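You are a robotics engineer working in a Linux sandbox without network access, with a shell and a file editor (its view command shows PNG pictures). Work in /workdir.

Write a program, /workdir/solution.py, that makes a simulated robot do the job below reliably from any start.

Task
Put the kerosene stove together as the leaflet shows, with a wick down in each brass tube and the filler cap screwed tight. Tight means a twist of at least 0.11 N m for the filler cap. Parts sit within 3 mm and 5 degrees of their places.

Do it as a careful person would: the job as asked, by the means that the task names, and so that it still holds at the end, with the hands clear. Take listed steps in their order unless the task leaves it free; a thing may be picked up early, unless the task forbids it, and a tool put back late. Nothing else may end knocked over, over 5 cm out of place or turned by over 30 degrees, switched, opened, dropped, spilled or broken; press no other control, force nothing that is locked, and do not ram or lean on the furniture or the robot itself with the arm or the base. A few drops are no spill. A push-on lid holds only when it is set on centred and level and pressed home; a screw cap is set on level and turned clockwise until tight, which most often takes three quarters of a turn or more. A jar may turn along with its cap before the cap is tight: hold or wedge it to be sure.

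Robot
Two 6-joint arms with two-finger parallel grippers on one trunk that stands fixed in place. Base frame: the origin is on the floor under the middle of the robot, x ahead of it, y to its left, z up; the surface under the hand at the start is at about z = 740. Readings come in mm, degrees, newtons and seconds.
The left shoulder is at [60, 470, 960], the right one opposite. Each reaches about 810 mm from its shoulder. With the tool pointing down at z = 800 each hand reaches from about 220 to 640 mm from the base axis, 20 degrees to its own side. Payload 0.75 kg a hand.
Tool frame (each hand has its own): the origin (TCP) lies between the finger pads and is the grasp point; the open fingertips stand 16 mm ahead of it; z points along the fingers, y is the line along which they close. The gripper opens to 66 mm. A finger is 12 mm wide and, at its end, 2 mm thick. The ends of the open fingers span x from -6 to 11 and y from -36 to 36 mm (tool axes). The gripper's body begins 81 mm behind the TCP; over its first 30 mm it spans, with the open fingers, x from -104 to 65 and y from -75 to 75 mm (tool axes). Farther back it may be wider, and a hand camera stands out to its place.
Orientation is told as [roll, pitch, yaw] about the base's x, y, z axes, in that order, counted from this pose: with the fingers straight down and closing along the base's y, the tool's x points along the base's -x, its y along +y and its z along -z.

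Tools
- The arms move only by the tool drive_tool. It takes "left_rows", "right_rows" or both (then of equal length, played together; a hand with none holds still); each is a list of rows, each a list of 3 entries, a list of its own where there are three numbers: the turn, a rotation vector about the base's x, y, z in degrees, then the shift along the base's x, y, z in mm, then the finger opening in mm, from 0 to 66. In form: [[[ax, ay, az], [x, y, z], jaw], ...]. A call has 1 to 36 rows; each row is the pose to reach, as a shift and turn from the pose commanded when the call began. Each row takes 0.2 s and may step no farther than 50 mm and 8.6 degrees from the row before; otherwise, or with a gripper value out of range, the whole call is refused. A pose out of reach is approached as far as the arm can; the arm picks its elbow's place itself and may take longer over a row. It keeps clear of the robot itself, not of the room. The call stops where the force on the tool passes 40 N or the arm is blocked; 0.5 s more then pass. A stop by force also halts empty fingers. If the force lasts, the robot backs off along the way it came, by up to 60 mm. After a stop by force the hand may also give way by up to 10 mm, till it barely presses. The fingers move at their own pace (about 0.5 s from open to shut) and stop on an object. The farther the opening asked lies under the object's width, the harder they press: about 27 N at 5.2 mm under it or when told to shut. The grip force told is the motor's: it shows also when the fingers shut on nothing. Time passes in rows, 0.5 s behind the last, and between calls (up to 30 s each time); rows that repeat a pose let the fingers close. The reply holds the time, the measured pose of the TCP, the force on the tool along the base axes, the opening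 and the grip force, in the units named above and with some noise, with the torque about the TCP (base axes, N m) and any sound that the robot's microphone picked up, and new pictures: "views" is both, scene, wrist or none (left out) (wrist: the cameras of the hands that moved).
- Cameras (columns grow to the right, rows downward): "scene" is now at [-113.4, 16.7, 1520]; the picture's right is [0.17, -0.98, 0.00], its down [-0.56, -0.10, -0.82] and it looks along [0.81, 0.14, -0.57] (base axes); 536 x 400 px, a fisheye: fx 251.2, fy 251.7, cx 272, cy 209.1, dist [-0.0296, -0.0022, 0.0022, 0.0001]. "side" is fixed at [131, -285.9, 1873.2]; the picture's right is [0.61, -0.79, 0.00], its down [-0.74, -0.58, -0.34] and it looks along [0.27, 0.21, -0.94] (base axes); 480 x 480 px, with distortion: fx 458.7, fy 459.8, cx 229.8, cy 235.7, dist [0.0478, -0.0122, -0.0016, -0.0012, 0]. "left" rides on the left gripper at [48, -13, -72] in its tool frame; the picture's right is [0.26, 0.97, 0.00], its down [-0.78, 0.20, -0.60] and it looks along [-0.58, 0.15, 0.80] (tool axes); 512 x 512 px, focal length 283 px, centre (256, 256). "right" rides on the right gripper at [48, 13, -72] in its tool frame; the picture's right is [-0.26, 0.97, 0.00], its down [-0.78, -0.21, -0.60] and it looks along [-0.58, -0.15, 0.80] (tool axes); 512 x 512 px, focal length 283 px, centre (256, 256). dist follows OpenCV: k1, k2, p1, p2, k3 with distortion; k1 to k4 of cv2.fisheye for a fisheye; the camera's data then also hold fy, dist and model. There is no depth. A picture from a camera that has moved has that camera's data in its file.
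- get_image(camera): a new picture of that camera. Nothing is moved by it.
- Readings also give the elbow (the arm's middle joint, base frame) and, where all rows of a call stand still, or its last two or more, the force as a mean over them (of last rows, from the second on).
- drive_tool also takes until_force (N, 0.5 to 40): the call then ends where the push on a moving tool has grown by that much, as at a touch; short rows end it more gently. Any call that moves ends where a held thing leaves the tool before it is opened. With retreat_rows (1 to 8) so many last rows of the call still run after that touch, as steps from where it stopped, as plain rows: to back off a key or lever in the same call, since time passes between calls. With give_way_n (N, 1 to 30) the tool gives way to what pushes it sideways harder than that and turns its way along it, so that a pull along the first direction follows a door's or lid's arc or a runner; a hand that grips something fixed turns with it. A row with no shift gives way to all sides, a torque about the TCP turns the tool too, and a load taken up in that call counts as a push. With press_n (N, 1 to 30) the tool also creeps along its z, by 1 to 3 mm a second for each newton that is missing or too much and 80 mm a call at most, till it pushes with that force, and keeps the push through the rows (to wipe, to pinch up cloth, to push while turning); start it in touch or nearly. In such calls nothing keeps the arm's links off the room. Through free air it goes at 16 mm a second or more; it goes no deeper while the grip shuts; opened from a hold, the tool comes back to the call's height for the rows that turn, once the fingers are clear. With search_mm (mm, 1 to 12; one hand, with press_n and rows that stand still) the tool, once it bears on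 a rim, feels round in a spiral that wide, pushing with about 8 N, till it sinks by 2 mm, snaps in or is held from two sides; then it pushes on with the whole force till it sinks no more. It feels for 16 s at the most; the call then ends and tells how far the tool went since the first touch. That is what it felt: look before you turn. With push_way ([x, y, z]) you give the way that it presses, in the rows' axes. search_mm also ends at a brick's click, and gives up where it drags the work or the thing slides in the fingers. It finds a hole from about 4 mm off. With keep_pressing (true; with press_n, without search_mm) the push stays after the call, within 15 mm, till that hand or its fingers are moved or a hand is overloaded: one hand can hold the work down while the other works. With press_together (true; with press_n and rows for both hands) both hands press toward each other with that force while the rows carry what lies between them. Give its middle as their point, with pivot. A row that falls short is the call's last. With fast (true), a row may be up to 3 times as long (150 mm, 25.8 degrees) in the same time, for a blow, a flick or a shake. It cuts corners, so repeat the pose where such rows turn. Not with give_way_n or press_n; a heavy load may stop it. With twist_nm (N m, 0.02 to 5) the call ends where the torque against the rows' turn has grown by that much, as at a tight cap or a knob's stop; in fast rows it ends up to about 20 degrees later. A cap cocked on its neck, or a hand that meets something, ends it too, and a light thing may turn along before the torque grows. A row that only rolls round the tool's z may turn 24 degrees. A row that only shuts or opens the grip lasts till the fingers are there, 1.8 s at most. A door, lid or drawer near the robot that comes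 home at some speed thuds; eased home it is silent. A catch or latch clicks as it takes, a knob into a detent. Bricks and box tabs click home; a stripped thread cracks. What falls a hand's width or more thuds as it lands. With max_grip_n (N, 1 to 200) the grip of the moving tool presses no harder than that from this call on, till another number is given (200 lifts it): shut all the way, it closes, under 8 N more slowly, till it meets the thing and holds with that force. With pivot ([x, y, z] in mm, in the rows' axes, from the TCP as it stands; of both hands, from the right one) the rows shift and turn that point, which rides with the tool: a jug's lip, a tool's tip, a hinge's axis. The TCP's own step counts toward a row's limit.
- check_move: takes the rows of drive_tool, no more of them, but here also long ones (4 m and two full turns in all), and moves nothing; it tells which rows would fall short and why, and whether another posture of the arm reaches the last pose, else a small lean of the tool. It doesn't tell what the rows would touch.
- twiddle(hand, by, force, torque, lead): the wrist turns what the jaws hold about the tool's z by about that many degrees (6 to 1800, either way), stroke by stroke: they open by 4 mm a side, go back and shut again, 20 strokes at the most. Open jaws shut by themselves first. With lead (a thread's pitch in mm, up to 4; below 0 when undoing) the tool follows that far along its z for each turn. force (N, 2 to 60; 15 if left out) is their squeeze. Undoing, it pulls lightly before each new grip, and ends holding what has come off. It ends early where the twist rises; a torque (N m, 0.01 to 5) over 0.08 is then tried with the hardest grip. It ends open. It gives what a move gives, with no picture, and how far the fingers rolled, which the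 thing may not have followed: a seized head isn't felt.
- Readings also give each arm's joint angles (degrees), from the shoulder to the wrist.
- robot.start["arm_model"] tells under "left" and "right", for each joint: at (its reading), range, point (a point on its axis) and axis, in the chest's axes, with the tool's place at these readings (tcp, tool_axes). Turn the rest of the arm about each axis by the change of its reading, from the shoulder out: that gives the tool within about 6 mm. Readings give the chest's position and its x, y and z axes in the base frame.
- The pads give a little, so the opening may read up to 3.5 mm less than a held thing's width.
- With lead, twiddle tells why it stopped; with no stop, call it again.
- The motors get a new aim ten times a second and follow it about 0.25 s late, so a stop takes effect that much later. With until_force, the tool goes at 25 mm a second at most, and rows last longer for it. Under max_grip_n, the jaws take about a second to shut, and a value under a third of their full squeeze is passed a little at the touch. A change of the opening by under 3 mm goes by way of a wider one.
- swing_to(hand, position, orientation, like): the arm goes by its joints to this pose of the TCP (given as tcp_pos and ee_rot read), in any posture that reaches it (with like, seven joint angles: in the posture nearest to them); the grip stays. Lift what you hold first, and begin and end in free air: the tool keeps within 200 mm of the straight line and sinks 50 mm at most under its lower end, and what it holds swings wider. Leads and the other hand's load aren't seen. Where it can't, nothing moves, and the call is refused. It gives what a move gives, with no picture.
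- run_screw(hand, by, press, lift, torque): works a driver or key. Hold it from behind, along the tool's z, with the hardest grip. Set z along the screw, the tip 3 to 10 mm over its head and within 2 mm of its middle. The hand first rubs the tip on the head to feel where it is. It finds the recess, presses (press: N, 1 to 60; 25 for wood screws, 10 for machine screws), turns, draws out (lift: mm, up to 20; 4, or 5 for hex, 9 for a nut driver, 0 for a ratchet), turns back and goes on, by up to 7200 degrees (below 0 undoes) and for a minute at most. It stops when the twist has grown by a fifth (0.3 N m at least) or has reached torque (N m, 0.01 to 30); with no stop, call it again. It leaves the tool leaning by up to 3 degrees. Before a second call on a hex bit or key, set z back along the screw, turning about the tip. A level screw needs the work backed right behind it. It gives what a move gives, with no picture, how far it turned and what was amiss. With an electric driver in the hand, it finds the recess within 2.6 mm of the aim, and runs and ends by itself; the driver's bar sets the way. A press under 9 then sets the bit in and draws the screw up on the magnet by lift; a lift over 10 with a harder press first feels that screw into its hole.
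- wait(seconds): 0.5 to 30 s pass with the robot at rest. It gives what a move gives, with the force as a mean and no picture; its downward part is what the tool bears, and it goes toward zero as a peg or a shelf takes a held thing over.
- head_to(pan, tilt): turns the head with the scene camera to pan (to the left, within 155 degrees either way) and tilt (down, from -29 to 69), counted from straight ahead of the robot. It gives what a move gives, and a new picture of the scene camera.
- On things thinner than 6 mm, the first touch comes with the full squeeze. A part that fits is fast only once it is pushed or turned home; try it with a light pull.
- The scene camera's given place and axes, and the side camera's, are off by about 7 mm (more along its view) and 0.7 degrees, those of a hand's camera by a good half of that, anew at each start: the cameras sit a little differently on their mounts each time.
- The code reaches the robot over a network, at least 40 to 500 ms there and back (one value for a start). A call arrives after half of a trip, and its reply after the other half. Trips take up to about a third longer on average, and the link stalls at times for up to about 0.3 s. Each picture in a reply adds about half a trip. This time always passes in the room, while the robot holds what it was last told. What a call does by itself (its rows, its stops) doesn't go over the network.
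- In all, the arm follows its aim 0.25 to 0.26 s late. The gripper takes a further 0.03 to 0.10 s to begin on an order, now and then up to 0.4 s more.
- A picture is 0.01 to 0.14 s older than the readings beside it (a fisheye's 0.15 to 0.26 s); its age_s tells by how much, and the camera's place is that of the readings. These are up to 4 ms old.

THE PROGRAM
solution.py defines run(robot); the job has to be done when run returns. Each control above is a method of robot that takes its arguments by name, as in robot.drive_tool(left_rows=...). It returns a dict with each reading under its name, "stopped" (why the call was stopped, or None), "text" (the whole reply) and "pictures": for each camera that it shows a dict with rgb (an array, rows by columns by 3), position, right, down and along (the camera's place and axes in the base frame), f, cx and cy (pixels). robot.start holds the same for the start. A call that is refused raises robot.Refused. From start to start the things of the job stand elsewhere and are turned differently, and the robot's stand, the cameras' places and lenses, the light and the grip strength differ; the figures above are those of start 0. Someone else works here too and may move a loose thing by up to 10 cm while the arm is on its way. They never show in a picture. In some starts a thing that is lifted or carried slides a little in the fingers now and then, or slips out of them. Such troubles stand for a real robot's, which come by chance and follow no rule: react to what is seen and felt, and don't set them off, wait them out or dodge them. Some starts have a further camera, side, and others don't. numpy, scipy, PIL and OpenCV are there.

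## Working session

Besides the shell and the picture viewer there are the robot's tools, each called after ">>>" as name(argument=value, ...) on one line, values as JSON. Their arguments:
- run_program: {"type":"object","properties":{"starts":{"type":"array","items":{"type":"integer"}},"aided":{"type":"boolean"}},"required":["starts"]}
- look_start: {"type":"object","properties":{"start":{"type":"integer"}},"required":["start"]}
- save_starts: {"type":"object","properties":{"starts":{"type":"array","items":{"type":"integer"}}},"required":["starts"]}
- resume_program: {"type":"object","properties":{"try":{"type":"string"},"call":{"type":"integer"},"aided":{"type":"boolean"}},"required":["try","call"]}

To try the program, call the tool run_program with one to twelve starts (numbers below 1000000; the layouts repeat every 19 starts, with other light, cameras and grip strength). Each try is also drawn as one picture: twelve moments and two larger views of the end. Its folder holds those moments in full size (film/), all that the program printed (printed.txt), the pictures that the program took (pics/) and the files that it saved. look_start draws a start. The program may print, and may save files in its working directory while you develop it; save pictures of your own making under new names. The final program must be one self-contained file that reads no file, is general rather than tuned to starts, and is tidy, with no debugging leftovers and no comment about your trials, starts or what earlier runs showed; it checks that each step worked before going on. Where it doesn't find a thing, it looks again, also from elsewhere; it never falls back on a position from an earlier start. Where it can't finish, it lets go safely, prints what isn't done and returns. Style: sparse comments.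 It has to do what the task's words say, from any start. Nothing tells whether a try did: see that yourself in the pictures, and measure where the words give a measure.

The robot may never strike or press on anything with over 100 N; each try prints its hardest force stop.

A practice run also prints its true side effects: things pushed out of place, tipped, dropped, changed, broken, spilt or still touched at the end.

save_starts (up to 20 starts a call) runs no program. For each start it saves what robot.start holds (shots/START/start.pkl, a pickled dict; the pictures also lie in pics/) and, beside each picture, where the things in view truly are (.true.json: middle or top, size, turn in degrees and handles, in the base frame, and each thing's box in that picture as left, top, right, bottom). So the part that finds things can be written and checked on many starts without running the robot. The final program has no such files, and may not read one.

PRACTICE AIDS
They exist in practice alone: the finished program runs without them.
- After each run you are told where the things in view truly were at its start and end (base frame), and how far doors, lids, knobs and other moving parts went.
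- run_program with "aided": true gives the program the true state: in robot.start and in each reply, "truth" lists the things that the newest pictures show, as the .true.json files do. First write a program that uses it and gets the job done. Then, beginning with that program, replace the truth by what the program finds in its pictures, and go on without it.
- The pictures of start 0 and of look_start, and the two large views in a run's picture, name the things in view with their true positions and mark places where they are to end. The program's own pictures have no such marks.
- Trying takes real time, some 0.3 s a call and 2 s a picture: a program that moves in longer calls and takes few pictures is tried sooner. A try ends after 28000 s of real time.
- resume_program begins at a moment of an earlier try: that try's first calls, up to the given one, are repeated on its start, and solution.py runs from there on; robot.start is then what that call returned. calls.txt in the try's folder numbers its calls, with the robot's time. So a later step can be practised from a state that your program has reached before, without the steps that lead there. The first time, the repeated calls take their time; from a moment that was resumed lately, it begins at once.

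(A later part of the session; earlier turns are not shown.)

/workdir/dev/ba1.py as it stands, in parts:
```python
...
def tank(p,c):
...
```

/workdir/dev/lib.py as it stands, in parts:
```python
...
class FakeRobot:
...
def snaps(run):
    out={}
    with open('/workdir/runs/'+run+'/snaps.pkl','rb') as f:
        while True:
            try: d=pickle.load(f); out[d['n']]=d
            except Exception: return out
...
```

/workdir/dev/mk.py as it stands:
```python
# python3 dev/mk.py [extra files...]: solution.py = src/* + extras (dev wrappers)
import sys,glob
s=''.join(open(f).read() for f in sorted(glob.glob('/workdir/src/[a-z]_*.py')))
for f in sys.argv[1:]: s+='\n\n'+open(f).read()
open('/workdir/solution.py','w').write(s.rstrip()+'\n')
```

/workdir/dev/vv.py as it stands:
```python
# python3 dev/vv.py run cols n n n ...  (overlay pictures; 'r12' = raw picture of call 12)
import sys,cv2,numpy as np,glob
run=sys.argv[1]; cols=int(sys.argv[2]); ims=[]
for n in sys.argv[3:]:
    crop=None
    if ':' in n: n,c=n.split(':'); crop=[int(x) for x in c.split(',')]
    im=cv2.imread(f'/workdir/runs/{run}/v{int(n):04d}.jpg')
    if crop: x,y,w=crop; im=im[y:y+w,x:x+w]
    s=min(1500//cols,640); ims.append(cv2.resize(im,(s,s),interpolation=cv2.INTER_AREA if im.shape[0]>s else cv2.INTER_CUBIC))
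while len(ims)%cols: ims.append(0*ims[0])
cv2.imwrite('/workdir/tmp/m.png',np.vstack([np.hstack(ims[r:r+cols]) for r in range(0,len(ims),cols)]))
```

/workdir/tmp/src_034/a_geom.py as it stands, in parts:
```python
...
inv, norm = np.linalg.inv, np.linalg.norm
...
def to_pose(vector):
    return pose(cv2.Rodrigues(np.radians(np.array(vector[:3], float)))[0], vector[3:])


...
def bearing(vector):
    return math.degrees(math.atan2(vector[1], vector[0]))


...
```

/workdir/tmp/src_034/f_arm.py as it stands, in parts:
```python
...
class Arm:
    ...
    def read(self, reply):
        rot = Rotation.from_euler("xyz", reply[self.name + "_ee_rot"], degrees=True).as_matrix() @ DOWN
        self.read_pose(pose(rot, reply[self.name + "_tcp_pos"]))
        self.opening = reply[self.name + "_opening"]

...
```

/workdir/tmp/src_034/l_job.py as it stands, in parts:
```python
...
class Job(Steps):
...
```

>>> run_program(starts=[200,201,202,203,204,205,206,207,208,209,210,211])

```text
start 200: the program ran to its end; ended at 1789 s after 624 calls; force stops 0; side effects: none; picture: runs/034_start200/film.png
truly, at the start (base frame, mm): stove tank middle [525.0, -80.0, 841.0], turned -90.0 degrees; stove wick middle [349.0, 178.0, 774.0], turned -89.0 degrees; stove wick middle [350.0, 142.0, 774.0], turned -89.0 degrees; stove wick middle [350.0, 106.0, 774.0], turned -89.0 degrees; stove wick middle [389.0, 178.0, 774.0], turned -89.0 degrees; stove wick middle [390.0, 142.0, 774.0], turned -89.0 degrees; stove wick middle [390.0, 106.0, 774.0], turned -89.0 degrees; narrow pierced sleeve middle [323.0, -315.0, 776.0], turned 147.0 degrees; wide pierced sleeve middle [404.0, 299.0, 778.0], turned 52.0 degrees; heat shield middle [610.0, 125.0, 786.0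], turned -90.0 degrees; pan support middle [488.0, -349.0, 751.0], turned -172.0 degrees; filler cap middle [463.0, 104.0, 748.0], turned 120.0 degrees; wick block middle [370.0, 142.0, 753.0], turned -89.0 degrees
truly, at the end (base frame, mm): stove tank middle [516.0, -87.0, 841.0], turned -86.0 degrees; stove wick middle [488.0, -106.0, 840.0], turned -139.0 degrees; stove wick middle [544.0, -68.0, 840.0], turned -123.0 degrees; stove wick middle [547.0, -102.0, 840.0], turned -105.0 degrees; stove wick middle [485.0, -72.0, 840.0], turned -99.0 degrees; stove wick middle [514.0, -53.0, 840.0], turned -108.0 degrees; stove wick middle [518.0, -120.0, 840.0], turned -165.0 degrees; narrow pierced sleeve middle [515.0, -87.0, 868.0], turned -159.0 degrees; wide pierced sleeve middle [516.0, -88.0, 870.0], turned -18.0 degrees; heat shield middle [515.0, -87.0, 878.0], turned -128.0 degrees; pan support middle [528.0, -87.0, 941.0], turned -86.0 degrees; filler cap middle [424.0, -93.0, 807.0], turned -176.0 degrees; steaming tube middle [505.0, 560.0, 802.0], turned -90.0 degrees; tube cap middle [394.0, 486.0, 755.0], turned -90.0 degrees; tube cap middle [382.0, 578.0, 755.0], turned -90.0 degrees; tube cap middle [370.0, 670.0, 755.0], turned -90.0 degrees
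Trouble: the wide sleeve has slipped
The stove is put together.

start 201: the program ran to its end; ended at 1292 s after 555 calls; force stops 0; side effects: none; picture: runs/034_start201/film.png
truly, at the start (base frame, mm): stove tank middle [497.0, 29.0, 841.0], turned -83.0 degrees; stove wick middle [299.0, 315.0, 774.0], turned -109.0 degrees; stove wick middle [288.0, 281.0, 774.0], turned -109.0 degrees; stove wick middle [276.0, 247.0, 774.0], turned -109.0 degrees; stove wick middle [337.0, 302.0, 774.0], turned -109.0 degrees; stove wick middle [325.0, 268.0, 774.0], turned -109.0 degrees; stove wick middle [314.0, 234.0, 774.0], turned -109.0 degrees; narrow pierced sleeve middle [301.0, -115.0, 776.0], turned -28.0 degrees; wide pierced sleeve middle [365.0, 474.0, 778.0], turned -72.0 degrees; heat shield middle [502.0, 270.0, 786.0], turned 72.0 degrees; pan support middle [398.0, -280.0, 751.0], turned 1.0 degrees; filler cap middle [293.0, 57.0, 748.0], turned 42.0 degrees; wick block middle [307.0, 274.0, 753.0], turned -109.0 degrees; leaflet middle [739.0, 20.0, 873.0], turned -90.0 degrees; tube cap middle [344.0, 586.0, 755.0], turned -90.0 degrees
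truly, at the end (base frame, mm): stove tank middle [495.0, 31.0, 841.0], turned -84.0 degrees; stove wick middle [468.0, 11.0, 840.0], turned -164.0 degrees; stove wick middle [523.0, 51.0, 840.0], turned -42.0 degrees; stove wick middle [464.0, 45.0, 840.0], turned -144.0 degrees; stove wick middle [492.0, 65.0, 840.0], turned -74.0 degrees; stove wick middle [498.0, -2.0, 840.0], turned -81.0 degrees; stove wick middle [526.0, 18.0, 840.0], turned -145.0 degrees; narrow pierced sleeve middle [496.0, 31.0, 868.0], turned -1.0 degrees; wide pierced sleeve middle [495.0, 30.0, 870.0], turned -148.0 degrees; heat shield middle [494.0, 31.0, 878.0], turned 30.0 degrees; pan support middle [489.0, 19.0, 941.0], turned 156.0 degrees; filler cap middle [404.0, 22.0, 807.0], turned 100.0 degrees; tube cap middle [344.0, 586.0, 755.0], turned -90.0 degrees; steaming tube middle [455.0, 660.0, 802.0], turned -90.0 degrees; tube cap middle [332.0, 678.0, 755.0], turned -90.0 degrees; steaming tube middle [560.0, 630.0, 802.0], turned -90.0 degrees
The stove is put together.

start 202: the program ran to its end; ended at 1399 s after 600 calls; force stops 0; side effects: none; picture: runs/034_start202/film.png
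truly, at the start (base frame, mm): stove tank middle [507.0, 17.0, 841.0], turned -87.0 degrees; stove wick middle [325.0, 323.0, 774.0], turned -89.0 degrees; stove wick middle [326.0, 287.0, 774.0], turned -89.0 degrees; stove wick middle [326.0, 251.0, 774.0], turned -89.0 degrees; stove wick middle [365.0, 324.0, 774.0], turned -89.0 degrees; stove wick middle [366.0, 288.0, 774.0], turned -89.0 degrees; stove wick middle [366.0, 252.0, 774.0], turned -89.0 degrees; narrow pierced sleeve middle [330.0, -78.0, 776.0], turned -95.0 degrees; wide pierced sleeve middle [522.0, 455.0, 778.0], turned -92.0 degrees; heat shield middle [515.0, 254.0, 786.0], turned -114.0 degrees; pan support middle [431.0, -249.0, 751.0], turned -168.0 degrees; filler cap middle [274.0, 187.0, 748.0], turned 153.0 degrees; wick block middle [346.0, 288.0, 753.0], turned -89.0 degrees; tube cap middle [344.0, 586.0, 755.0], turned -90.0 degrees; steaming tube middle [455.0, 660.0, 802.0], turned -90.0 degrees; steaming tube middle [560.0, 630.0, 802.0], turned -90.0 degrees
truly, at the end (base frame, mm): stove tank middle [505.0, 20.0, 841.0], turned -89.0 degrees; stove wick middle [476.0, 2.0, 840.0], turned -65.0 degrees; stove wick middle [534.0, 37.0, 840.0], turned -109.0 degrees; stove wick middle [505.0, 54.0, 840.0], turned -39.0 degrees; stove wick middle [535.0, 3.0, 840.0], turned -68.0 degrees; stove wick middle [506.0, -15.0, 840.0], turned -68.0 degrees; stove wick middle [476.0, 37.0, 840.0], turned -20.0 degrees; narrow pierced sleeve middle [506.0, 19.0, 868.0], turned -61.0 degrees; wide pierced sleeve middle [505.0, 20.0, 870.0], turned -174.0 degrees; heat shield middle [505.0, 19.0, 878.0], turned -81.0 degrees; pan support middle [517.0, 20.0, 941.0], turned -89.0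 degrees; filler cap middle [413.0, 19.0, 807.0], turned -114.0 degrees; tube cap middle [344.0, 586.0, 755.0], turned -90.0 degrees; steaming tube middle [455.0, 660.0, 802.0], turned -90.0 degrees; tube cap middle [332.0, 678.0, 755.0], turned -90.0 degrees; steaming tube middle [560.0, 630.0, 802.0], turned -90.0 degrees
The stove is put together.

start 203: the program ran to its end; ended at 1361 s after 561 calls; force stops 0; side effects: none; picture: runs/034_start203/film.png
truly, at the start (base frame, mm): stove tank middle [567.0, -18.0, 841.0], turned -93.0 degrees; stove wick middle [460.0, 269.0, 774.0], turned -127.0 degrees; stove wick middle [439.0, 240.0, 774.0], turned -127.0 degrees; stove wick middle [417.0, 211.0, 774.0], turned -127.0 degrees; stove wick middle [492.0, 245.0, 774.0], turned -127.0 degrees; stove wick middle [471.0, 216.0, 774.0], turned -127.0 degrees; stove wick middle [449.0, 187.0, 774.0], turned -127.0 degrees; narrow pierced sleeve middle [370.0, -254.0, 776.0], turned 67.0 degrees; wide pierced sleeve middle [469.0, 380.0, 778.0], turned -127.0 degrees; heat shield middle [619.0, 201.0, 786.0], turned 61.0 degrees; pan support middle [610.0, -278.0, 751.0], turned 10.0 degrees; filler cap middle [369.0, -19.0, 748.0], turned -100.0 degrees; wick block middle [455.0, 228.0, 753.0], turned -127.0 degrees; tube cap middle [444.0, 536.0, 755.0], turned -90.0 degrees; steaming tube middle [555.0, 610.0, 802.0], turned -90.0 degrees; tube cap middle [432.0, 628.0, 755.0], turned -90.0 degrees
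truly, at the end (base frame, mm): stove tank middle [443.0, -21.0, 841.0], turned -118.0 degrees; stove wick middle [462.0, -50.0, 840.0], turned -110.0 degrees; stove wick middle [425.0, 8.0, 840.0], turned -169.0 degrees; stove wick middle [427.0, -50.0, 840.0], turned 151.0 degrees; stove wick middle [460.0, 9.0, 840.0], turned -137.0 degrees; stove wick middle [477.0, -19.0, 840.0], turned -178.0 degrees; stove wick middle [409.0, -21.0, 840.0], turned -176.0 degrees; narrow pierced sleeve middle [443.0, -21.0, 868.0], turned 49.0 degrees; wide pierced sleeve middle [443.0, -20.0, 870.0], turned 161.0 degrees; heat shield middle [444.0, -20.0, 878.0], turned 66.0 degrees; pan support middle [443.0, -8.0, 941.0], turned 2.0 degrees; filler cap middle [362.0, 23.0, 807.0], turned -168.0 degrees; tube cap middle [444.0, 536.0, 755.0], turned -90.0 degrees; tube cap middle [432.0, 628.0, 755.0], turned -90.0 degrees; steaming tube middle [555.0, 610.0, 802.0], turned -90.0 degrees; tube cap middle [420.0, 720.0, 755.0], turned -90.0 degrees
The stove is put together.

start 204: the program ran to its end; ended at 1342 s after 547 calls; force stops 0; side effects: none; picture: runs/034_start204/film.png
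truly, at the start (base frame, mm): stove tank middle [451.0, -37.0, 841.0], turned -88.0 degrees; stove wick middle [303.0, 197.0, 774.0], turned -63.0 degrees; stove wick middle [320.0, 164.0, 774.0], turned -63.0 degrees; stove wick middle [336.0, 132.0, 774.0], turned -63.0 degrees; stove wick middle [339.0, 215.0, 774.0], turned -63.0 degrees; stove wick middle [355.0, 183.0, 774.0], turned -63.0 degrees; stove wick middle [372.0, 151.0, 774.0], turned -63.0 degrees; narrow pierced sleeve middle [283.0, -12.0, 776.0], turned 17.0 degrees; wide pierced sleeve middle [518.0, 328.0, 778.0], turned -12.0 degrees; heat shield middle [499.0, 187.0, 786.0], turned -88.0 degrees; pan support middle [479.0, -300.0, 751.0], turned 55.0 degrees; filler cap middle [284.0, 67.0, 748.0], turned 110.0 degrees; wick block middle [337.0, 174.0, 753.0], turned -63.0 degrees; leaflet middle [739.0, -30.0, 873.0], turned -90.0 degrees
truly, at the end (base frame, mm): stove tank middle [449.0, -41.0, 841.0], turned -86.0 degrees; stove wick middle [477.0, -22.0, 840.0], turned -68.0 degrees; stove wick middle [420.0, -61.0, 840.0], turned -106.0 degrees; stove wick middle [479.0, -56.0, 840.0], turned -108.0 degrees; stove wick middle [451.0, -75.0, 840.0], turned -31.0 degrees; stove wick middle [418.0, -26.0, 840.0], turned -103.0 degrees; stove wick middle [447.0, -7.0, 840.0], turned -15.0 degrees; narrow pierced sleeve middle [448.0, -41.0, 868.0], turned -1.0 degrees; wide pierced sleeve middle [449.0, -42.0, 870.0], turned -43.0 degrees; heat shield middle [448.0, -41.0, 878.0], turned -150.0 degrees; pan support middle [443.0, -53.0, 941.0], turned 154.0 degrees; filler cap middle [357.0, -48.0, 807.0], turned 48.0 degrees; steaming tube middle [455.0, 610.0, 802.0], turned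 -90.0 degrees; tube cap middle [344.0, 536.0, 755.0], turned -90.0 degrees; tube cap middle [332.0, 628.0, 755.0], turned -90.0 degrees; steaming tube middle [560.0, 580.0, 802.0], turned -90.0 degrees
The stove is put together.

start 205: the program ran to its end; ended at 1218 s after 522 calls; force stops 0; side effects: none; picture: runs/034_start205/film.png
truly, at the start (base frame, mm): stove tank middle [418.0, -77.0, 841.0], turned -86.0 degrees; stove wick middle [323.0, 180.0, 774.0], turned -117.0 degrees; stove wick middle [307.0, 148.0, 774.0], turned -117.0 degrees; stove wick middle [291.0, 116.0, 774.0], turned -117.0 degrees; stove wick middle [359.0, 162.0, 774.0], turned -117.0 degrees; stove wick middle [343.0, 130.0, 774.0], turned -117.0 degrees; stove wick middle [327.0, 98.0, 774.0], turned -117.0 degrees; narrow pierced sleeve middle [404.0, -257.0, 776.0], turned -60.0 degrees; wide pierced sleeve middle [448.0, 253.0, 778.0], turned 87.0 degrees; heat shield middle [510.0, 125.0, 786.0], turned -90.0 degrees; pan support middle [502.0, -412.0, 751.0], turned 173.0 degrees; filler cap middle [305.0, -380.0, 748.0], turned -1.0 degrees; wick block middle [325.0, 139.0, 753.0], turned -117.0 degrees; leaflet middle [689.0, -80.0, 873.0], turned -90.0 degrees; tube cap middle [294.0, 486.0, 755.0], turned -90.0 degrees; steaming tube middle [510.0, 530.0, 802.0], turned -90.0 degrees
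truly, at the end (base frame, mm): stove tank middle [416.0, -79.0, 841.0], turned -85.0 degrees; stove wick middle [388.0, -99.0, 840.0], turned -164.0 degrees; stove wick middle [444.0, -59.0, 840.0], turned -136.0 degrees; stove wick middle [419.0, -113.0, 840.0], turned 165.0 degrees; stove wick middle [385.0, -65.0, 840.0], turned -172.0 degrees; stove wick middle [413.0, -45.0, 840.0], turned -137.0 degrees; stove wick middle [447.0, -93.0, 840.0], turned -154.0 degrees; narrow pierced sleeve middle [415.0, -79.0, 868.0], turned -44.0 degrees; wide pierced sleeve middle [415.0, -79.0, 870.0], turned 3.0 degrees; heat shield middle [415.0, -79.0, 878.0], turned -155.0 degrees; pan support middle [410.0, -91.0, 941.0], turned 155.0 degrees; filler cap middle [324.0, -88.0, 807.0], turned -13.0 degrees; steaming tube middle [405.0, 560.0, 802.0], turned -90.0 degrees; tube cap middle [294.0, 486.0, 755.0], turned -90.0 degrees; steaming tube middle [510.0, 530.0, 802.0], turned -90.0 degrees; tube cap middle [282.0, 578.0, 755.0], turned -90.0 degrees
The stove is put together.

start 206: the program ran to its end; ended at 2255 s after 486 calls; force stops 0; side effects: stove cap on the floor; picture: runs/034_start206/film.png
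truly, at the start (base frame, mm): stove tank middle [478.0, -130.0, 841.0], turned 89.0 degrees; stove wick middle [282.0, 109.0, 774.0], turned -91.0 degrees; stove wick middle [281.0, 73.0, 774.0], turned -91.0 degrees; stove wick middle [281.0, 37.0, 774.0], turned -91.0 degrees; stove wick middle [322.0, 109.0, 774.0], turned -91.0 degrees; stove wick middle [321.0, 73.0, 774.0], turned -91.0 degrees; stove wick middle [321.0, 37.0, 774.0], turned -91.0 degrees; narrow pierced sleeve middle [310.0, -130.0, 776.0], turned -107.0 degrees; wide pierced sleeve middle [448.0, 253.0, 778.0], turned -72.0 degrees; heat shield middle [658.0, 183.0, 786.0], turned -90.0 degrees; pan support middle [480.0, -390.0, 751.0], turned -135.0 degrees; filler cap middle [451.0, 33.0, 748.0], turned -158.0 degrees; wick block middle [301.0, 73.0, 753.0], turned -91.0 degrees; tube cap middle [344.0, 436.0, 755.0], turned -90.0 degrees; steaming tube middle [455.0, 510.0, 802.0], turned -90.0 degrees
truly, at the end (base frame, mm): stove tank middle [458.0, -133.0, 841.0], turned 93.0 degrees; narrow pierced sleeve middle [310.0, -130.0, 776.0], turned -107.0 degrees; wide pierced sleeve middle [448.0, 253.0, 778.0], turned -72.0 degrees; heat shield middle [658.0, 183.0, 786.0], turned -90.0 degrees; pan support middle [480.0, -390.0, 751.0], turned -135.0 degrees; filler cap middle [-462.0, -3694.0, 8.0], turned -174.0 degrees; steaming tube middle [455.0, 510.0, 802.0], turned -90.0 degrees; tube cap middle [332.0, 528.0, 755.0], turned -90.0 degrees; tube cap middle [344.0, 436.0, 755.0], turned -90.0 degrees; tube cap middle [320.0, 620.0, 755.0], turned -90.0 degrees; steaming tube middle [550.0, 580.0, 802.0], turned -90.0 degrees; steaming tube middle [560.0, 480.0, 802.0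], turned -90.0 degrees; steamer pot middle [480.0, 750.0, 781.0], turned -90.0 degrees
Trouble: the tank is not where it was
Trouble: the right arm was stopped: stopped in row 10 (right hand): the held thing left the tool; the commanded pose is now the measured one
Trouble: the filler cap does not sit in its place
Trouble: the filler cap is nowhere to be seen
Trouble: the filler cap is nowhere to be seen
Not done: screw the filler cap tight; put in the wicks; put in the narrow sleeve; put in the wide sleeve; put in the heat shield; put in the pan support

start 207: the program ran to its end; ended at 1516 s after 637 calls; force stops 0; side effects: none; picture: runs/034_start207/film.png
truly, at the start (base frame, mm): stove tank middle [497.0, -62.0, 841.0], turned 91.0 degrees; stove wick middle [317.0, 201.0, 774.0], turned -101.0 degrees; stove wick middle [311.0, 165.0, 774.0], turned -101.0 degrees; stove wick middle [304.0, 130.0, 774.0], turned -101.0 degrees; stove wick middle [357.0, 193.0, 774.0], turned -101.0 degrees; stove wick middle [350.0, 158.0, 774.0], turned -101.0 degrees; stove wick middle [343.0, 122.0, 774.0], turned -101.0 degrees; narrow pierced sleeve middle [303.0, -228.0, 776.0], turned 120.0 degrees; wide pierced sleeve middle [545.0, 384.0, 778.0], turned -84.0 degrees; heat shield middle [529.0, 165.0, 786.0], turned 112.0 degrees; pan support middle [479.0, -331.0, 751.0], turned -65.0 degrees; filler cap middle [298.0, -41.0, 748.0], turned -85.0 degrees; wick block middle [330.0, 162.0, 753.0], turned -101.0 degrees; tube cap middle [344.0, 536.0, 755.0], turned -90.0 degrees
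truly, at the end (base frame, mm): stove tank middle [417.0, -113.0, 841.0], turned 50.0 degrees; stove wick middle [439.0, -86.0, 840.0], turned -91.0 degrees; stove wick middle [384.0, -107.0, 840.0], turned -141.0 degrees; stove wick middle [451.0, -119.0, 840.0], turned -131.0 degrees; stove wick middle [406.0, -80.0, 840.0], turned -110.0 degrees; stove wick middle [396.0, -138.0, 840.0], turned -167.0 degrees; stove wick middle [429.0, -144.0, 840.0], turned -161.0 degrees; narrow pierced sleeve middle [418.0, -113.0, 868.0], turned 110.0 degrees; wide pierced sleeve middle [417.0, -113.0, 870.0], turned -145.0 degrees; heat shield middle [417.0, -112.0, 878.0], turned 62.0 degrees; pan support middle [429.0, -109.0, 941.0], turned -70.0 degrees; filler cap middle [487.0, -172.0, 807.0], turned -149.0 degrees; steaming tube middle [455.0, 610.0, 802.0], turned -90.0 degrees; tube cap middle [344.0, 536.0, 755.0], turned -90.0 degrees; tube cap middle [332.0, 628.0, 755.0], turned -90.0 degrees; steaming tube middle [560.0, 580.0, 802.0], turned -90.0 degrees
The stove is put together.

start 208: the program ran to its end; ended at 1935 s after 646 calls; force stops 0; side effects: none; picture: runs/034_start208/film.png
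truly, at the start (base frame, mm): stove tank middle [576.0, -24.0, 841.0], turned -89.0 degrees; stove wick middle [487.0, 232.0, 774.0], turned -94.0 degrees; stove wick middle [484.0, 197.0, 774.0], turned -94.0 degrees; stove wick middle [482.0, 161.0, 774.0], turned -94.0 degrees; stove wick middle [527.0, 230.0, 774.0], turned -94.0 degrees; stove wick middle [524.0, 194.0, 774.0], turned -94.0 degrees; stove wick middle [522.0, 158.0, 774.0], turned -94.0 degrees; narrow pierced sleeve middle [407.0, 57.0, 776.0], turned 119.0 degrees; wide pierced sleeve middle [547.0, 348.0, 778.0], turned 40.0 degrees; heat shield middle [634.0, 175.0, 786.0], turned -90.0 degrees; pan support middle [534.0, -330.0, 751.0], turned -84.0 degrees; filler cap middle [422.0, -128.0, 748.0], turned 94.0 degrees; wick block middle [504.0, 195.0, 753.0], turned -94.0 degrees
truly, at the end (base frame, mm): stove tank middle [479.0, -17.0, 841.0], turned -70.0 degrees; stove wick middle [446.0, -11.0, 840.0], turned -13.0 degrees; stove wick middle [491.0, -49.0, 840.0], turned -112.0 degrees; stove wick middle [513.0, -23.0, 840.0], turned -76.0 degrees; stove wick middle [458.0, -43.0, 840.0], turned -7.0 degrees; stove wick middle [501.0, 9.0, 840.0], turned -120.0 degrees; stove wick middle [468.0, 15.0, 840.0], turned -60.0 degrees; narrow pierced sleeve middle [479.0, -16.0, 868.0], turned 159.0 degrees; wide pierced sleeve middle [479.0, -16.0, 870.0], turned 27.0 degrees; heat shield middle [479.0, -16.0, 878.0], turned -89.0 degrees; pan support middle [491.0, -13.0, 941.0], turned -70.0 degrees; filler cap middle [393.0, -48.0, 807.0], turned 63.0 degrees; tube cap middle [444.0, 536.0, 755.0], turned -90.0 degrees; tube cap middle [432.0, 628.0, 755.0], turned -90.0 degrees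; steaming tube middle [555.0, 610.0, 802.0], turned -90.0 degrees; tube cap middle [420.0, 720.0, 755.0], turned -90.0 degrees
Trouble: the left arm was stopped: stopped in row 10 (left hand): the held thing left the tool; the commanded pose is now the measured one
The stove is put together.

start 209: the program ran to its end; ended at 1589 s after 610 calls; force stops 0; side effects: none; picture: runs/034_start209/film.png
truly, at the start (base frame, mm): stove tank middle [490.0, -139.0, 841.0], turned -84.0 degrees; stove wick middle [290.0, 169.0, 774.0], turned -100.0 degrees; stove wick middle [283.0, 134.0, 774.0], turned -100.0 degrees; stove wick middle [277.0, 98.0, 774.0], turned -100.0 degrees; stove wick middle [329.0, 162.0, 774.0], turned -100.0 degrees; stove wick middle [322.0, 127.0, 774.0], turned -100.0 degrees; stove wick middle [316.0, 91.0, 774.0], turned -100.0 degrees; narrow pierced sleeve middle [306.0, -282.0, 776.0], turned 105.0 degrees; wide pierced sleeve middle [571.0, 276.0, 778.0], turned 58.0 degrees; heat shield middle [520.0, 105.0, 786.0], turned -96.0 degrees; pan support middle [483.0, -401.0, 751.0], turned 66.0 degrees; filler cap middle [338.0, 27.0, 748.0], turned 170.0 degrees; wick block middle [303.0, 130.0, 753.0], turned -100.0 degrees
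truly, at the end (base frame, mm): stove tank middle [491.0, -141.0, 841.0], turned -82.0 degrees; stove wick middle [519.0, -121.0, 840.0], turned -122.0 degrees; stove wick middle [523.0, -154.0, 840.0], turned -135.0 degrees; stove wick middle [496.0, -175.0, 840.0], turned -131.0 degrees; stove wick middle [464.0, -163.0, 840.0], turned -163.0 degrees; stove wick middle [487.0, -107.0, 840.0], turned -134.0 degrees; stove wick middle [460.0, -128.0, 840.0], turned -133.0 degrees; narrow pierced sleeve middle [491.0, -142.0, 868.0], turned 63.0 degrees; wide pierced sleeve middle [490.0, -142.0, 870.0], turned 61.0 degrees; heat shield middle [491.0, -142.0, 878.0], turned -65.0 degrees; pan support middle [483.0, -132.0, 941.0], turned 38.0 degrees; filler cap middle [400.0, -153.0, 807.0], turned 118.0 degrees; steaming tube middle [455.0, 510.0, 802.0], turned -90.0 degrees; tube cap middle [332.0, 528.0, 755.0], turned -90.0 degrees; tube cap middle [344.0, 436.0, 755.0], turned -90.0 degrees; tube cap middle [320.0, 620.0, 755.0], turned -90.0 degrees
Trouble: the narrow sleeve is not where it was
Trouble: the left arm was stopped: stopped in row 10 (left hand): the held thing left the tool; the commanded pose is now the measured one
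The stove is put together.

start 210: the program ran to its end; ended at 1875 s after 659 calls; force stops 0; side effects: none; picture: runs/034_start210/film.png
truly, at the start (base frame, mm): stove tank middle [487.0, -100.0, 841.0], turned -180.0 degrees; stove wick middle [339.0, 184.0, 774.0], turned -106.0 degrees; stove wick middle [329.0, 149.0, 774.0], turned -106.0 degrees; stove wick middle [319.0, 114.0, 774.0], turned -106.0 degrees; stove wick middle [377.0, 173.0, 774.0], turned -106.0 degrees; stove wick middle [368.0, 138.0, 774.0], turned -106.0 degrees; stove wick middle [358.0, 104.0, 774.0], turned -106.0 degrees; narrow pierced sleeve middle [311.0, -153.0, 776.0], turned -46.0 degrees; wide pierced sleeve middle [521.0, 338.0, 778.0], turned 85.0 degrees; heat shield middle [510.0, 125.0, 786.0], turned 96.0 degrees; pan support middle [487.0, -346.0, 751.0], turned 89.0 degrees; filler cap middle [342.0, 40.0, 748.0], turned 180.0 degrees; wick block middle [348.0, 144.0, 753.0], turned -106.0 degrees; leaflet middle [719.0, -78.0, 873.0], turned -90.0 degrees
truly, at the end (base frame, mm): stove tank middle [512.0, -105.0, 841.0], turned -164.0 degrees; stove wick middle [488.0, -82.0, 840.0], turned -84.0 degrees; stove wick middle [505.0, -138.0, 840.0], turned -130.0 degrees; stove wick middle [545.0, -95.0, 840.0], turned -123.0 degrees; stove wick middle [480.0, -115.0, 840.0], turned -133.0 degrees; narrow pierced sleeve middle [512.0, -105.0, 868.0], turned -59.0 degrees; wide pierced sleeve middle [512.0, -105.0, 870.0], turned 44.0 degrees; heat shield middle [512.0, -106.0, 878.0], turned 31.0 degrees; pan support middle [499.0, -103.0, 941.0], turned 76.0 degrees; filler cap middle [486.0, -17.0, 807.0], turned -151.0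 degrees; steaming tube middle [455.0, 610.0, 802.0], turned -90.0 degrees; tube cap middle [344.0, 536.0, 755.0], turned -90.0 degrees; tube cap middle [332.0, 628.0, 755.0], turned -90.0 degrees; steaming tube middle [560.0, 580.0, 802.0], turned -90.0 degrees; tube cap middle [320.0, 720.0, 755.0], turned -90.0 degrees; steaming tube middle [550.0, 680.0, 802.0], turned -90.0 degrees
Trouble: the narrow sleeve does not go down into its place
The stove is put together.

start 211: the program ran to its end; ended at 1303 s after 537 calls; force stops 0; side effects: none; picture: runs/034_start211/film.png
truly, at the start (base frame, mm): stove tank middle [498.0, -13.0, 841.0], turned 176.0 degrees; stove wick middle [325.0, 280.0, 774.0], turned -116.0 degrees; stove wick middle [309.0, 248.0, 774.0], turned -116.0 degrees; stove wick middle [294.0, 215.0, 774.0], turned -116.0 degrees; stove wick middle [361.0, 262.0, 774.0], turned -116.0 degrees; stove wick middle [345.0, 230.0, 774.0], turned -116.0 degrees; stove wick middle [330.0, 198.0, 774.0], turned -116.0 degrees; narrow pierced sleeve middle [286.0, 95.0, 776.0], turned -83.0 degrees; wide pierced sleeve middle [378.0, 500.0, 778.0], turned -42.0 degrees; heat shield middle [500.0, 252.0, 786.0], turned 64.0 degrees; pan support middle [446.0, -248.0, 751.0], turned 85.0 degrees; filler cap middle [302.0, 366.0, 748.0], turned 76.0 degrees; wick block middle [327.0, 239.0, 753.0], turned -116.0 degrees; tube cap middle [344.0, 636.0, 755.0], turned -90.0 degrees; steaming tube middle [455.0, 710.0, 802.0], turned -90.0 degrees; steaming tube middle [560.0, 680.0, 802.0], turned -90.0 degrees
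truly, at the end (base frame, mm): stove tank middle [493.0, -5.0, 841.0], turned 178.0 degrees; stove wick middle [475.0, -34.0, 840.0], turned -77.0 degrees; stove wick middle [476.0, 25.0, 840.0], turned 149.0 degrees; stove wick middle [526.0, -6.0, 840.0], turned -161.0 degrees; stove wick middle [510.0, -36.0, 840.0], turned -70.0 degrees; stove wick middle [459.0, -5.0, 840.0], turned -161.0 degrees; stove wick middle [511.0, 23.0, 840.0], turned -162.0 degrees; narrow pierced sleeve middle [492.0, -5.0, 868.0], turned -75.0 degrees; wide pierced sleeve middle [492.0, -4.0, 870.0], turned -132.0 degrees; heat shield middle [493.0, -4.0, 878.0], turned 92.0 degrees; pan support middle [492.0, -18.0, 941.0], turned 178.0 degrees; filler cap middle [496.0, 87.0, 807.0], turned -35.0 degrees; tube cap middle [344.0, 636.0, 755.0], turned -90.0 degrees; steaming tube middle [455.0, 710.0, 802.0], turned -90.0 degrees; tube cap middle [332.0, 728.0, 755.0], turned -90.0 degrees; steaming tube middle [560.0, 680.0, 802.0], turned -90.0 degrees
Trouble: the pan support is not where it was
The stove is put together.
```

```bash
cd /workdir && grep -n -v "  see \|weigh" runs/034_start206/log.txt | sed 's/  */ /g' | cut -c1-190 | sed -n 17,62p; echo; grep -c "TAKE wick" runs/034_start210/log.txt; grep "see wick \(ok\|NO\)" runs/034_start210/log.txt | sed 's/  */ /g'; grep -h -B3 "left the tool; the commanded pose is now the measured one$" runs/034_start20[089]/log.txt | grep -v "see\|TROUBLE" | sed 's/  */ /g' | cut -c1-120
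```

```text
33:[31] = calibrate_mount True [ -0.4 -0.1 0.1 -0.4 0.9 -10.2]
40:[33] CALIBRATE left
49:[40] = calibrate_mount True [ 0.1 0.3 -0. 1.4 -2.1 -3.3]
55:[42] TOW [91.2 0. 65. ] [left] [right left]
59:[58] jaw 0 op 14.6 grip 29 F[-1.5 0.1 0.7] T[ 3. 12. 7.]
60:[62] jaw 40 op 39.7 grip 0 F[0.8 0. 0.1] T[-3. 4. 3.]
62:[65] = recognize True [470. -97.1 740. ] y3 
63:[65] TOW [91.2 0. 65. ] [left] [right left]
66:[67] TROUBLE in tow the tank is not where it was
67:[67] RECOVER
68:[68] FIND tank
70:[72] = recognize True [ 458.3 -125.5 740. ] y4 
71:[72] TAKE filler cap <2.13 left t10 a330>
75:[86] jaw 0 op 28.8 grip 28 F[-1.5 2.6 0.5] T[ 3. -3. -5.]
76:[87] SET_ASIDE left [295. -45. 740.]
77:[90] = watch [-204.5 -96.6 168.9] t35 y101
80:[92] = gauge op 28.8 F[-0.8 1.9 0.2] pad [-0.5 0.3 11.4] tilt 9.9 lean 0.3 [293. -45.7 775.3] 
83:[98] = gauge op 28.8 F[-1.6 4.3 0.3] pad [-0.5 0.3 11.4] tilt 9.9 lean 0.0 [295.2 -45.1 747.6] 
86:[102] = gauge op 28.8 F[0.1 1.1 0.8] pad [-0.6 0.3 11.4] tilt 10.2 lean 0.1 [295.1 -46.3 739.7] 
87:[103] jaw 40 op 39.7 grip 0 F[-0.8 1.9 1.4] T[-1. -2. 1.]
88:[104] TAKE filler cap <1.34 right t10 a110>
95:[117] jaw 0 op 28.7 grip 28 F[-0.8 -1.4 0. ] T[-5. 4. -1.]
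96:[118] SET_IN right [91.2 0. 65. ] 270
97:[119] stopped: stopped in row 10 (right hand): the held thing left the tool; the commanded pose is now the measured one
98:[119] text: heard: thud, thud, thud
99:[119] TROUBLE in set_in the right arm was stopped: stopped in row 10 (right hand): the held thing left the tool; the commanded pose is now the measured one
100:[119] RECOVER
101:[120] jaw 12.2 op 12.0 grip 0 F[-0.5 -0.5 -0.5] T[ 3. 4. -6.]
108:[127] TROUBLE in check_seat the filler cap does not sit in its place
109:[127] RECOVER
110:[128] FIND filler cap
112:[134] = make_out False at [637.1 562.6 747.2] -> [637.1 562.6 754.4] lean 90 axis [-1. 0. 0.] 
114:[139] = make_out False at [672. -63.6 754.4] -> [672. -63.6 754.4] lean 90 axis [-0.5 -0.9 0. ] 
116:[144] = make_out False at [725.9 198.9 747.2] -> [725.9 198.9 754.4] lean 90 axis [-1. 0. 0.] 
118:[148] = make_out False at [685.5 80.5 754.4] -> [687.7 91.6 754.5] lean 90 axis [-0.2 1. 0. ] 
120:[152] = make_out False at [276.6 55.1 747.2] -> [276.6 55.1 747.2] lean 0 axis [0. 0. 1.] 
122:[157] = make_out False at [469.9 -8.7 754.4] -> [469.9 -8.7 754.4] lean 90 axis [-1. 0. 0.] 
124:[164] = make_out False at [628.1 267.2 754.4] -> [628.1 267.2 747.2] lean 0 axis [0. 0. 1.] 
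126:[168] = make_out False at [728.1 151.8 754.4] -> [728.1 151.8 754.4] lean 90 axis [-1. 0. 0.] 
128:[172] = make_out False at [775.9 179.5 754.5] -> [775.9 179.5 754.4] lean 90 axis [-0.2 1. 0. ] 
130:[180] = make_out False at [634.9 48.4 747.2] -> [634.9 48.4 754.4] lean 90 axis [-0.2 1. 0. ] 
132:[185] = make_out False at [568.2 -20.5 754.4] -> [563.9 -49.4 754.4] lean 90 axis [-0.2 -1. -0. ] 
134:[190] = make_out False at [673.7 210.2 754.4] -> [666.4 221.8 754.4] lean 90 axis [-0.8 0.6 -0. ] 
136:[195] = make_out False at [ 580.5 -116.9 754.4] -> [ 580.5 -116.9 747.2] lean 0 axis [0. 0. 1.] 
138:[202] = make_out False at [634. 148.9 747.3] -> [634. 148.9 747.2] lean 0 axis [0. 0. 1.] 
140:[206] = make_out False at [275. 33.4 747.2] -> [275. 33.4 754.4] lean 90 axis [-1. 0. 0.] 

6
[258] see wick ok 0.57/0 n19 [ 0.1 -0. -0. -0.1 0.3 0.1]
[288] see wick ok 0.57/0 n18 [ 0.4 -0.5 -0. -0.4 -0.3 0. ]
[325] see wick NO 0.44/0 n18 [ 0.2 -0.3 0. -0.1 -0.6 0.6]
[328] see wick ok 0.82/0 n20 [ 0.4 -0.4 0. 0.5 -0.1 0.7]
[361] see wick ok 0.83/0 n19 [ 0.2 -0.1 0. -0.5 -0.2 0.3]
[396] see wick NO 0.38/0 n19 [ 0.6 0. -0. 0. 0.2 -0.2]
[399] see wick ok 0.92/0 n19 [ 0.1 -0. 0. -0.4 -0.2 0.3]
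[433] see wick ok 0.70/0 n19 [ 0.3 -0.2 0. -0.1 -0.1 0.6]
[480] jaw 0 op 1.3 grip 24 F[ 3.2 -0.7 1.4] T[-1. 1. 2.]
[481] SET_ASIDE left [400. 105. 740.]
[482] stopped: stopped in row 10 (left hand): the held thing left the tool; the commanded pose is now the measured one
--
[439] jaw 0 op 1.9 grip 33 F[ 1.1 -0.2 -0.9] T[ 1. -8. 6.]
[440] stopped: stopped in row 10 (left hand): the held thing left the tool; the commanded pose is now the measured one
```

View /workdir/runs/034_start210/film.png

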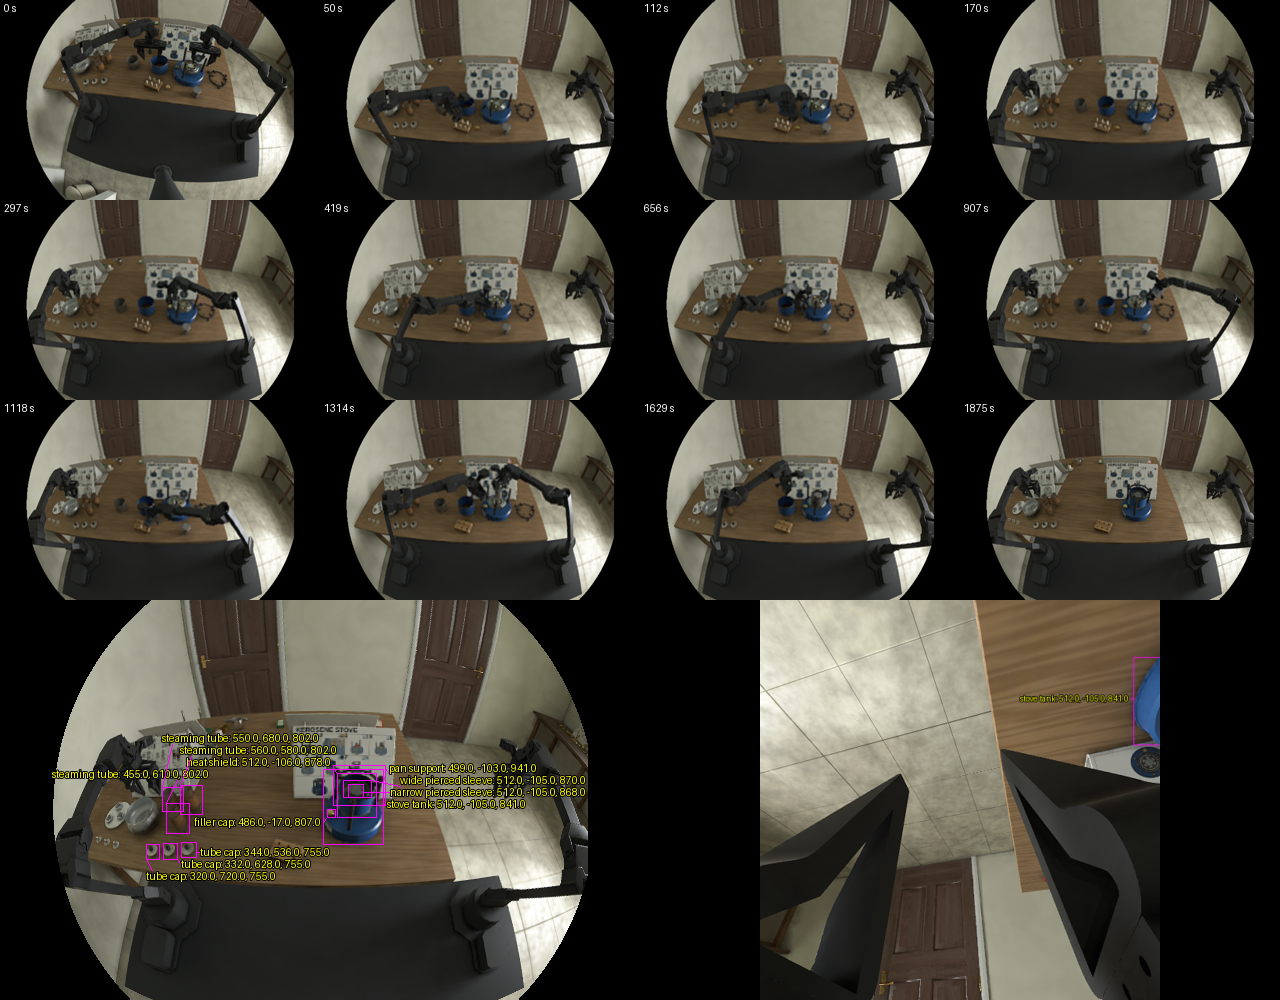

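```bash
cd /workdir && python3 - <<'E'
exec(open('/workdir/dev/lib.py').read())
run='034_start210'; S=snaps(run); W=Job(FakeRobot(1)); last=None
for n,d in S.items():
    c,off,kn=d['things'][0]; T=off@to_pose(d['x'][W.tank.state]); p=np.r_[T[:2,3],bearing(T[:3,0])]
    if last is None or norm(p-last)>2.5: print(n,p.round(1),end=' | '); last=p
E
echo; grep -n "^\[[0-9]*\] [A-Z]" runs/034_start210/log.txt | sed 's/  */ /g' | cut -d: -f2 | cut -c1-60 | tail -32 | tr '\n' ';'; ls runs/034_start210/v04[2-6]*.jpg | xargs -n1 basename | tr '\n' ' '
```

```text
7 [0. 0. 0.] | 10 [495.2 -97.6  92.3] | 18 [493.3 -99.3  92.1] | 29 [ 490.2 -104.5   90. ] | 31 [ 492.7 -102.8   90.1] | 35 [0. 0. 0.] | 37 [ 481.7 -145.1   89.3] | 46 [ 480.6 -142.3   89.6] | 94 [ 516.8 -105.   107.8] | 165 [ 518.  -107.2  107.1] | 225 [ 516.7 -104.8  106.5] | 
[58] SET_IN right [91.2 0. 65. ] 280;[78] TOW [91.2 0. 0. ] [right left];[94] SCREW <2.04 left t30 a220> 60;[221] TAKE wick <0.45 right t25 a170>;[236] SET_IN right [ -0. -33.7 72. ] 130;[258] TAKE wick <1.17 left t45 a10>;[268] SET_IN left [ 29.2 -16.9 72. ] 190;[288] TAKE wick <0.84 right t35 a180>;[304] SET_IN right [-29.2 -16.9 72. ] 100;[328] TAKE wick <0.93 left t45 a20>;[342] SET_IN left [29.2 16.8 72. ] 170;[361] TAKE wick <0.49 right t25 a170>;[377] SET_IN right [ 0. 33.7 72. ] 120;[399] TAKE wick <0.67 right t35 a170>;[411] SET_IN right [-29.2 16.8 72. ] 120;[433] TAKE narrow sleeve <0.36 right t15 a50>;[449] SET_IN right [ 0. 0. 92.] 240;[470] TROUBLE in set_in the narrow sleeve does not go down i;[470] RECOVER;[472] SET_IN right [ 0. 0. 92.] 240;[493] TAKE wide sleeve <0.97 left t0 a340>;[505] SET_ASIDE left [325. -15. 740.];[524] TAKE wide sleeve <0.81 right t15 a120>;[537] SET_IN right [ 0. 0. 92.] 210;[561] TAKE heat shield <0.90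 left t0 a290>;[573] SET_ASIDE left [325. -30. 740.];[589] TAKE heat shield <0.70 right t25 a70>;[604] SET_IN right [ 0. 0. 92.] 190;[623] TAKE pan support <0.54 right t12 a0>;[633] SET_IN right [ 0. 0. 190.] 120;[657] WITHDRAW;[659] END cpu 273 turned 1102 1874.7;v0420.jpg v0421.jpg v0429.jpg v0430.jpg v0433.jpg v0436.jpg v0438.jpg v0444.jpg v0451.jpg v0454.jpg v0455.jpg v0460.jpg v0461.jpg v0469.jpg 
```

```bash
cd /workdir && python3 dev/vv.py 034_start210 3 433 451 454
```

```text
(no output)
```

View /workdir/tmp/m.png

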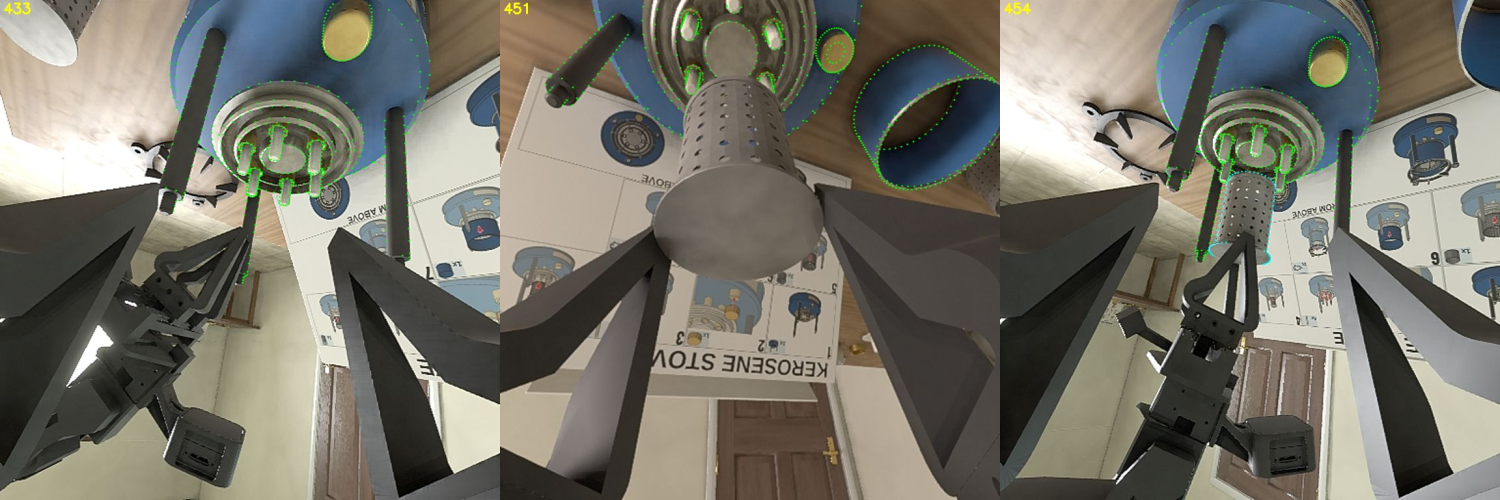

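```bash
cd /workdir && python3 dev/mk.py && python3 -m py_compile solution.py && wc -l solution.py && awk 'length>120' solution.py | wc -l && grep -n "open(\|np.load\|pickle\|truth\|trace\|imwrite\|\.save(" solution.py; grep -n "#" solution.py | head -100; ls runs | tail -5
```

```text
1775 solution.py
0
262:    def trace(self, frame, rows):
324:        motion = np.einsum("nij,ni->nj", self.flow(rows), self.picture.trace(self.frame, rows)[1]) @ root
334:        normals = self.picture.trace(self.frame, rows)[1]
363:            pixels, normals = self.picture.trace(self.frame, rows)
391:        for start, end, normal in zip(*np.round(ends).astype(int), self.picture.trace(self.frame, rows)[1]):
21:# ---------------------------------------------------------------- poses
91:# ---------------------------------------------------------------- arm kinematics
140:# ---------------------------------------------------------------- edge models
142:# How the inside of an edge differs from its outside, as weights on log red, green and blue.
229:        rows[(rows[:, 5] == 0) & (rows[:, 2] > eye[2]), 3:9] *= -1  # level edges seen from below
240:# ---------------------------------------------------------------- pictures
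422:# ---------------------------------------------------------------- the stove's parts
498:# ---------------------------------------------------------------- the hand
520:# Cross sections of a finger: z, lowest and highest x, thickness.
522:# Rail, wrist, housing and camera: their spans in x, y and z.
568:# ---------------------------------------------------------------- what is known
620:# ---------------------------------------------------------------- an arm
778:# ---------------------------------------------------------------- things and how they are seen
946:# ---------------------------------------------------------------- moving among the things
948:CLUTTER = 130  # no way across the table goes lower than this, as not all that stands there is known
983:        self.tried = collections.Counter()  # grips and viewpoints used since the last success; they cost more
1067:# ---------------------------------------------------------------- finding things
1226:# ---------------------------------------------------------------- which hand, and how
1231:# grips, slants: tool poses in the part's frame, for when it stands and for when it lies.
1232:# jaws: the openings to go round it, while holding it, and to let it go.
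1233:# fall, entry, rise: the heights over a seat at which it is let go, leaves its guide, and clears all else.
1421:# ---------------------------------------------------------------- the steps
1506:        # Pushing down bends the arm outward, so only a miss toward the shoulder slides into the opening.
1516:            return  # the thread may have caught it, and lifting it again would tip the tank
1613:            tight = stops >= (3 if self.turned > CAP_TURN - 30 else 6)  # an early stop may be the joints' friction
1629:# ---------------------------------------------------------------- the job
034_start207
034_start208
034_start209
034_start210
034_start211
```

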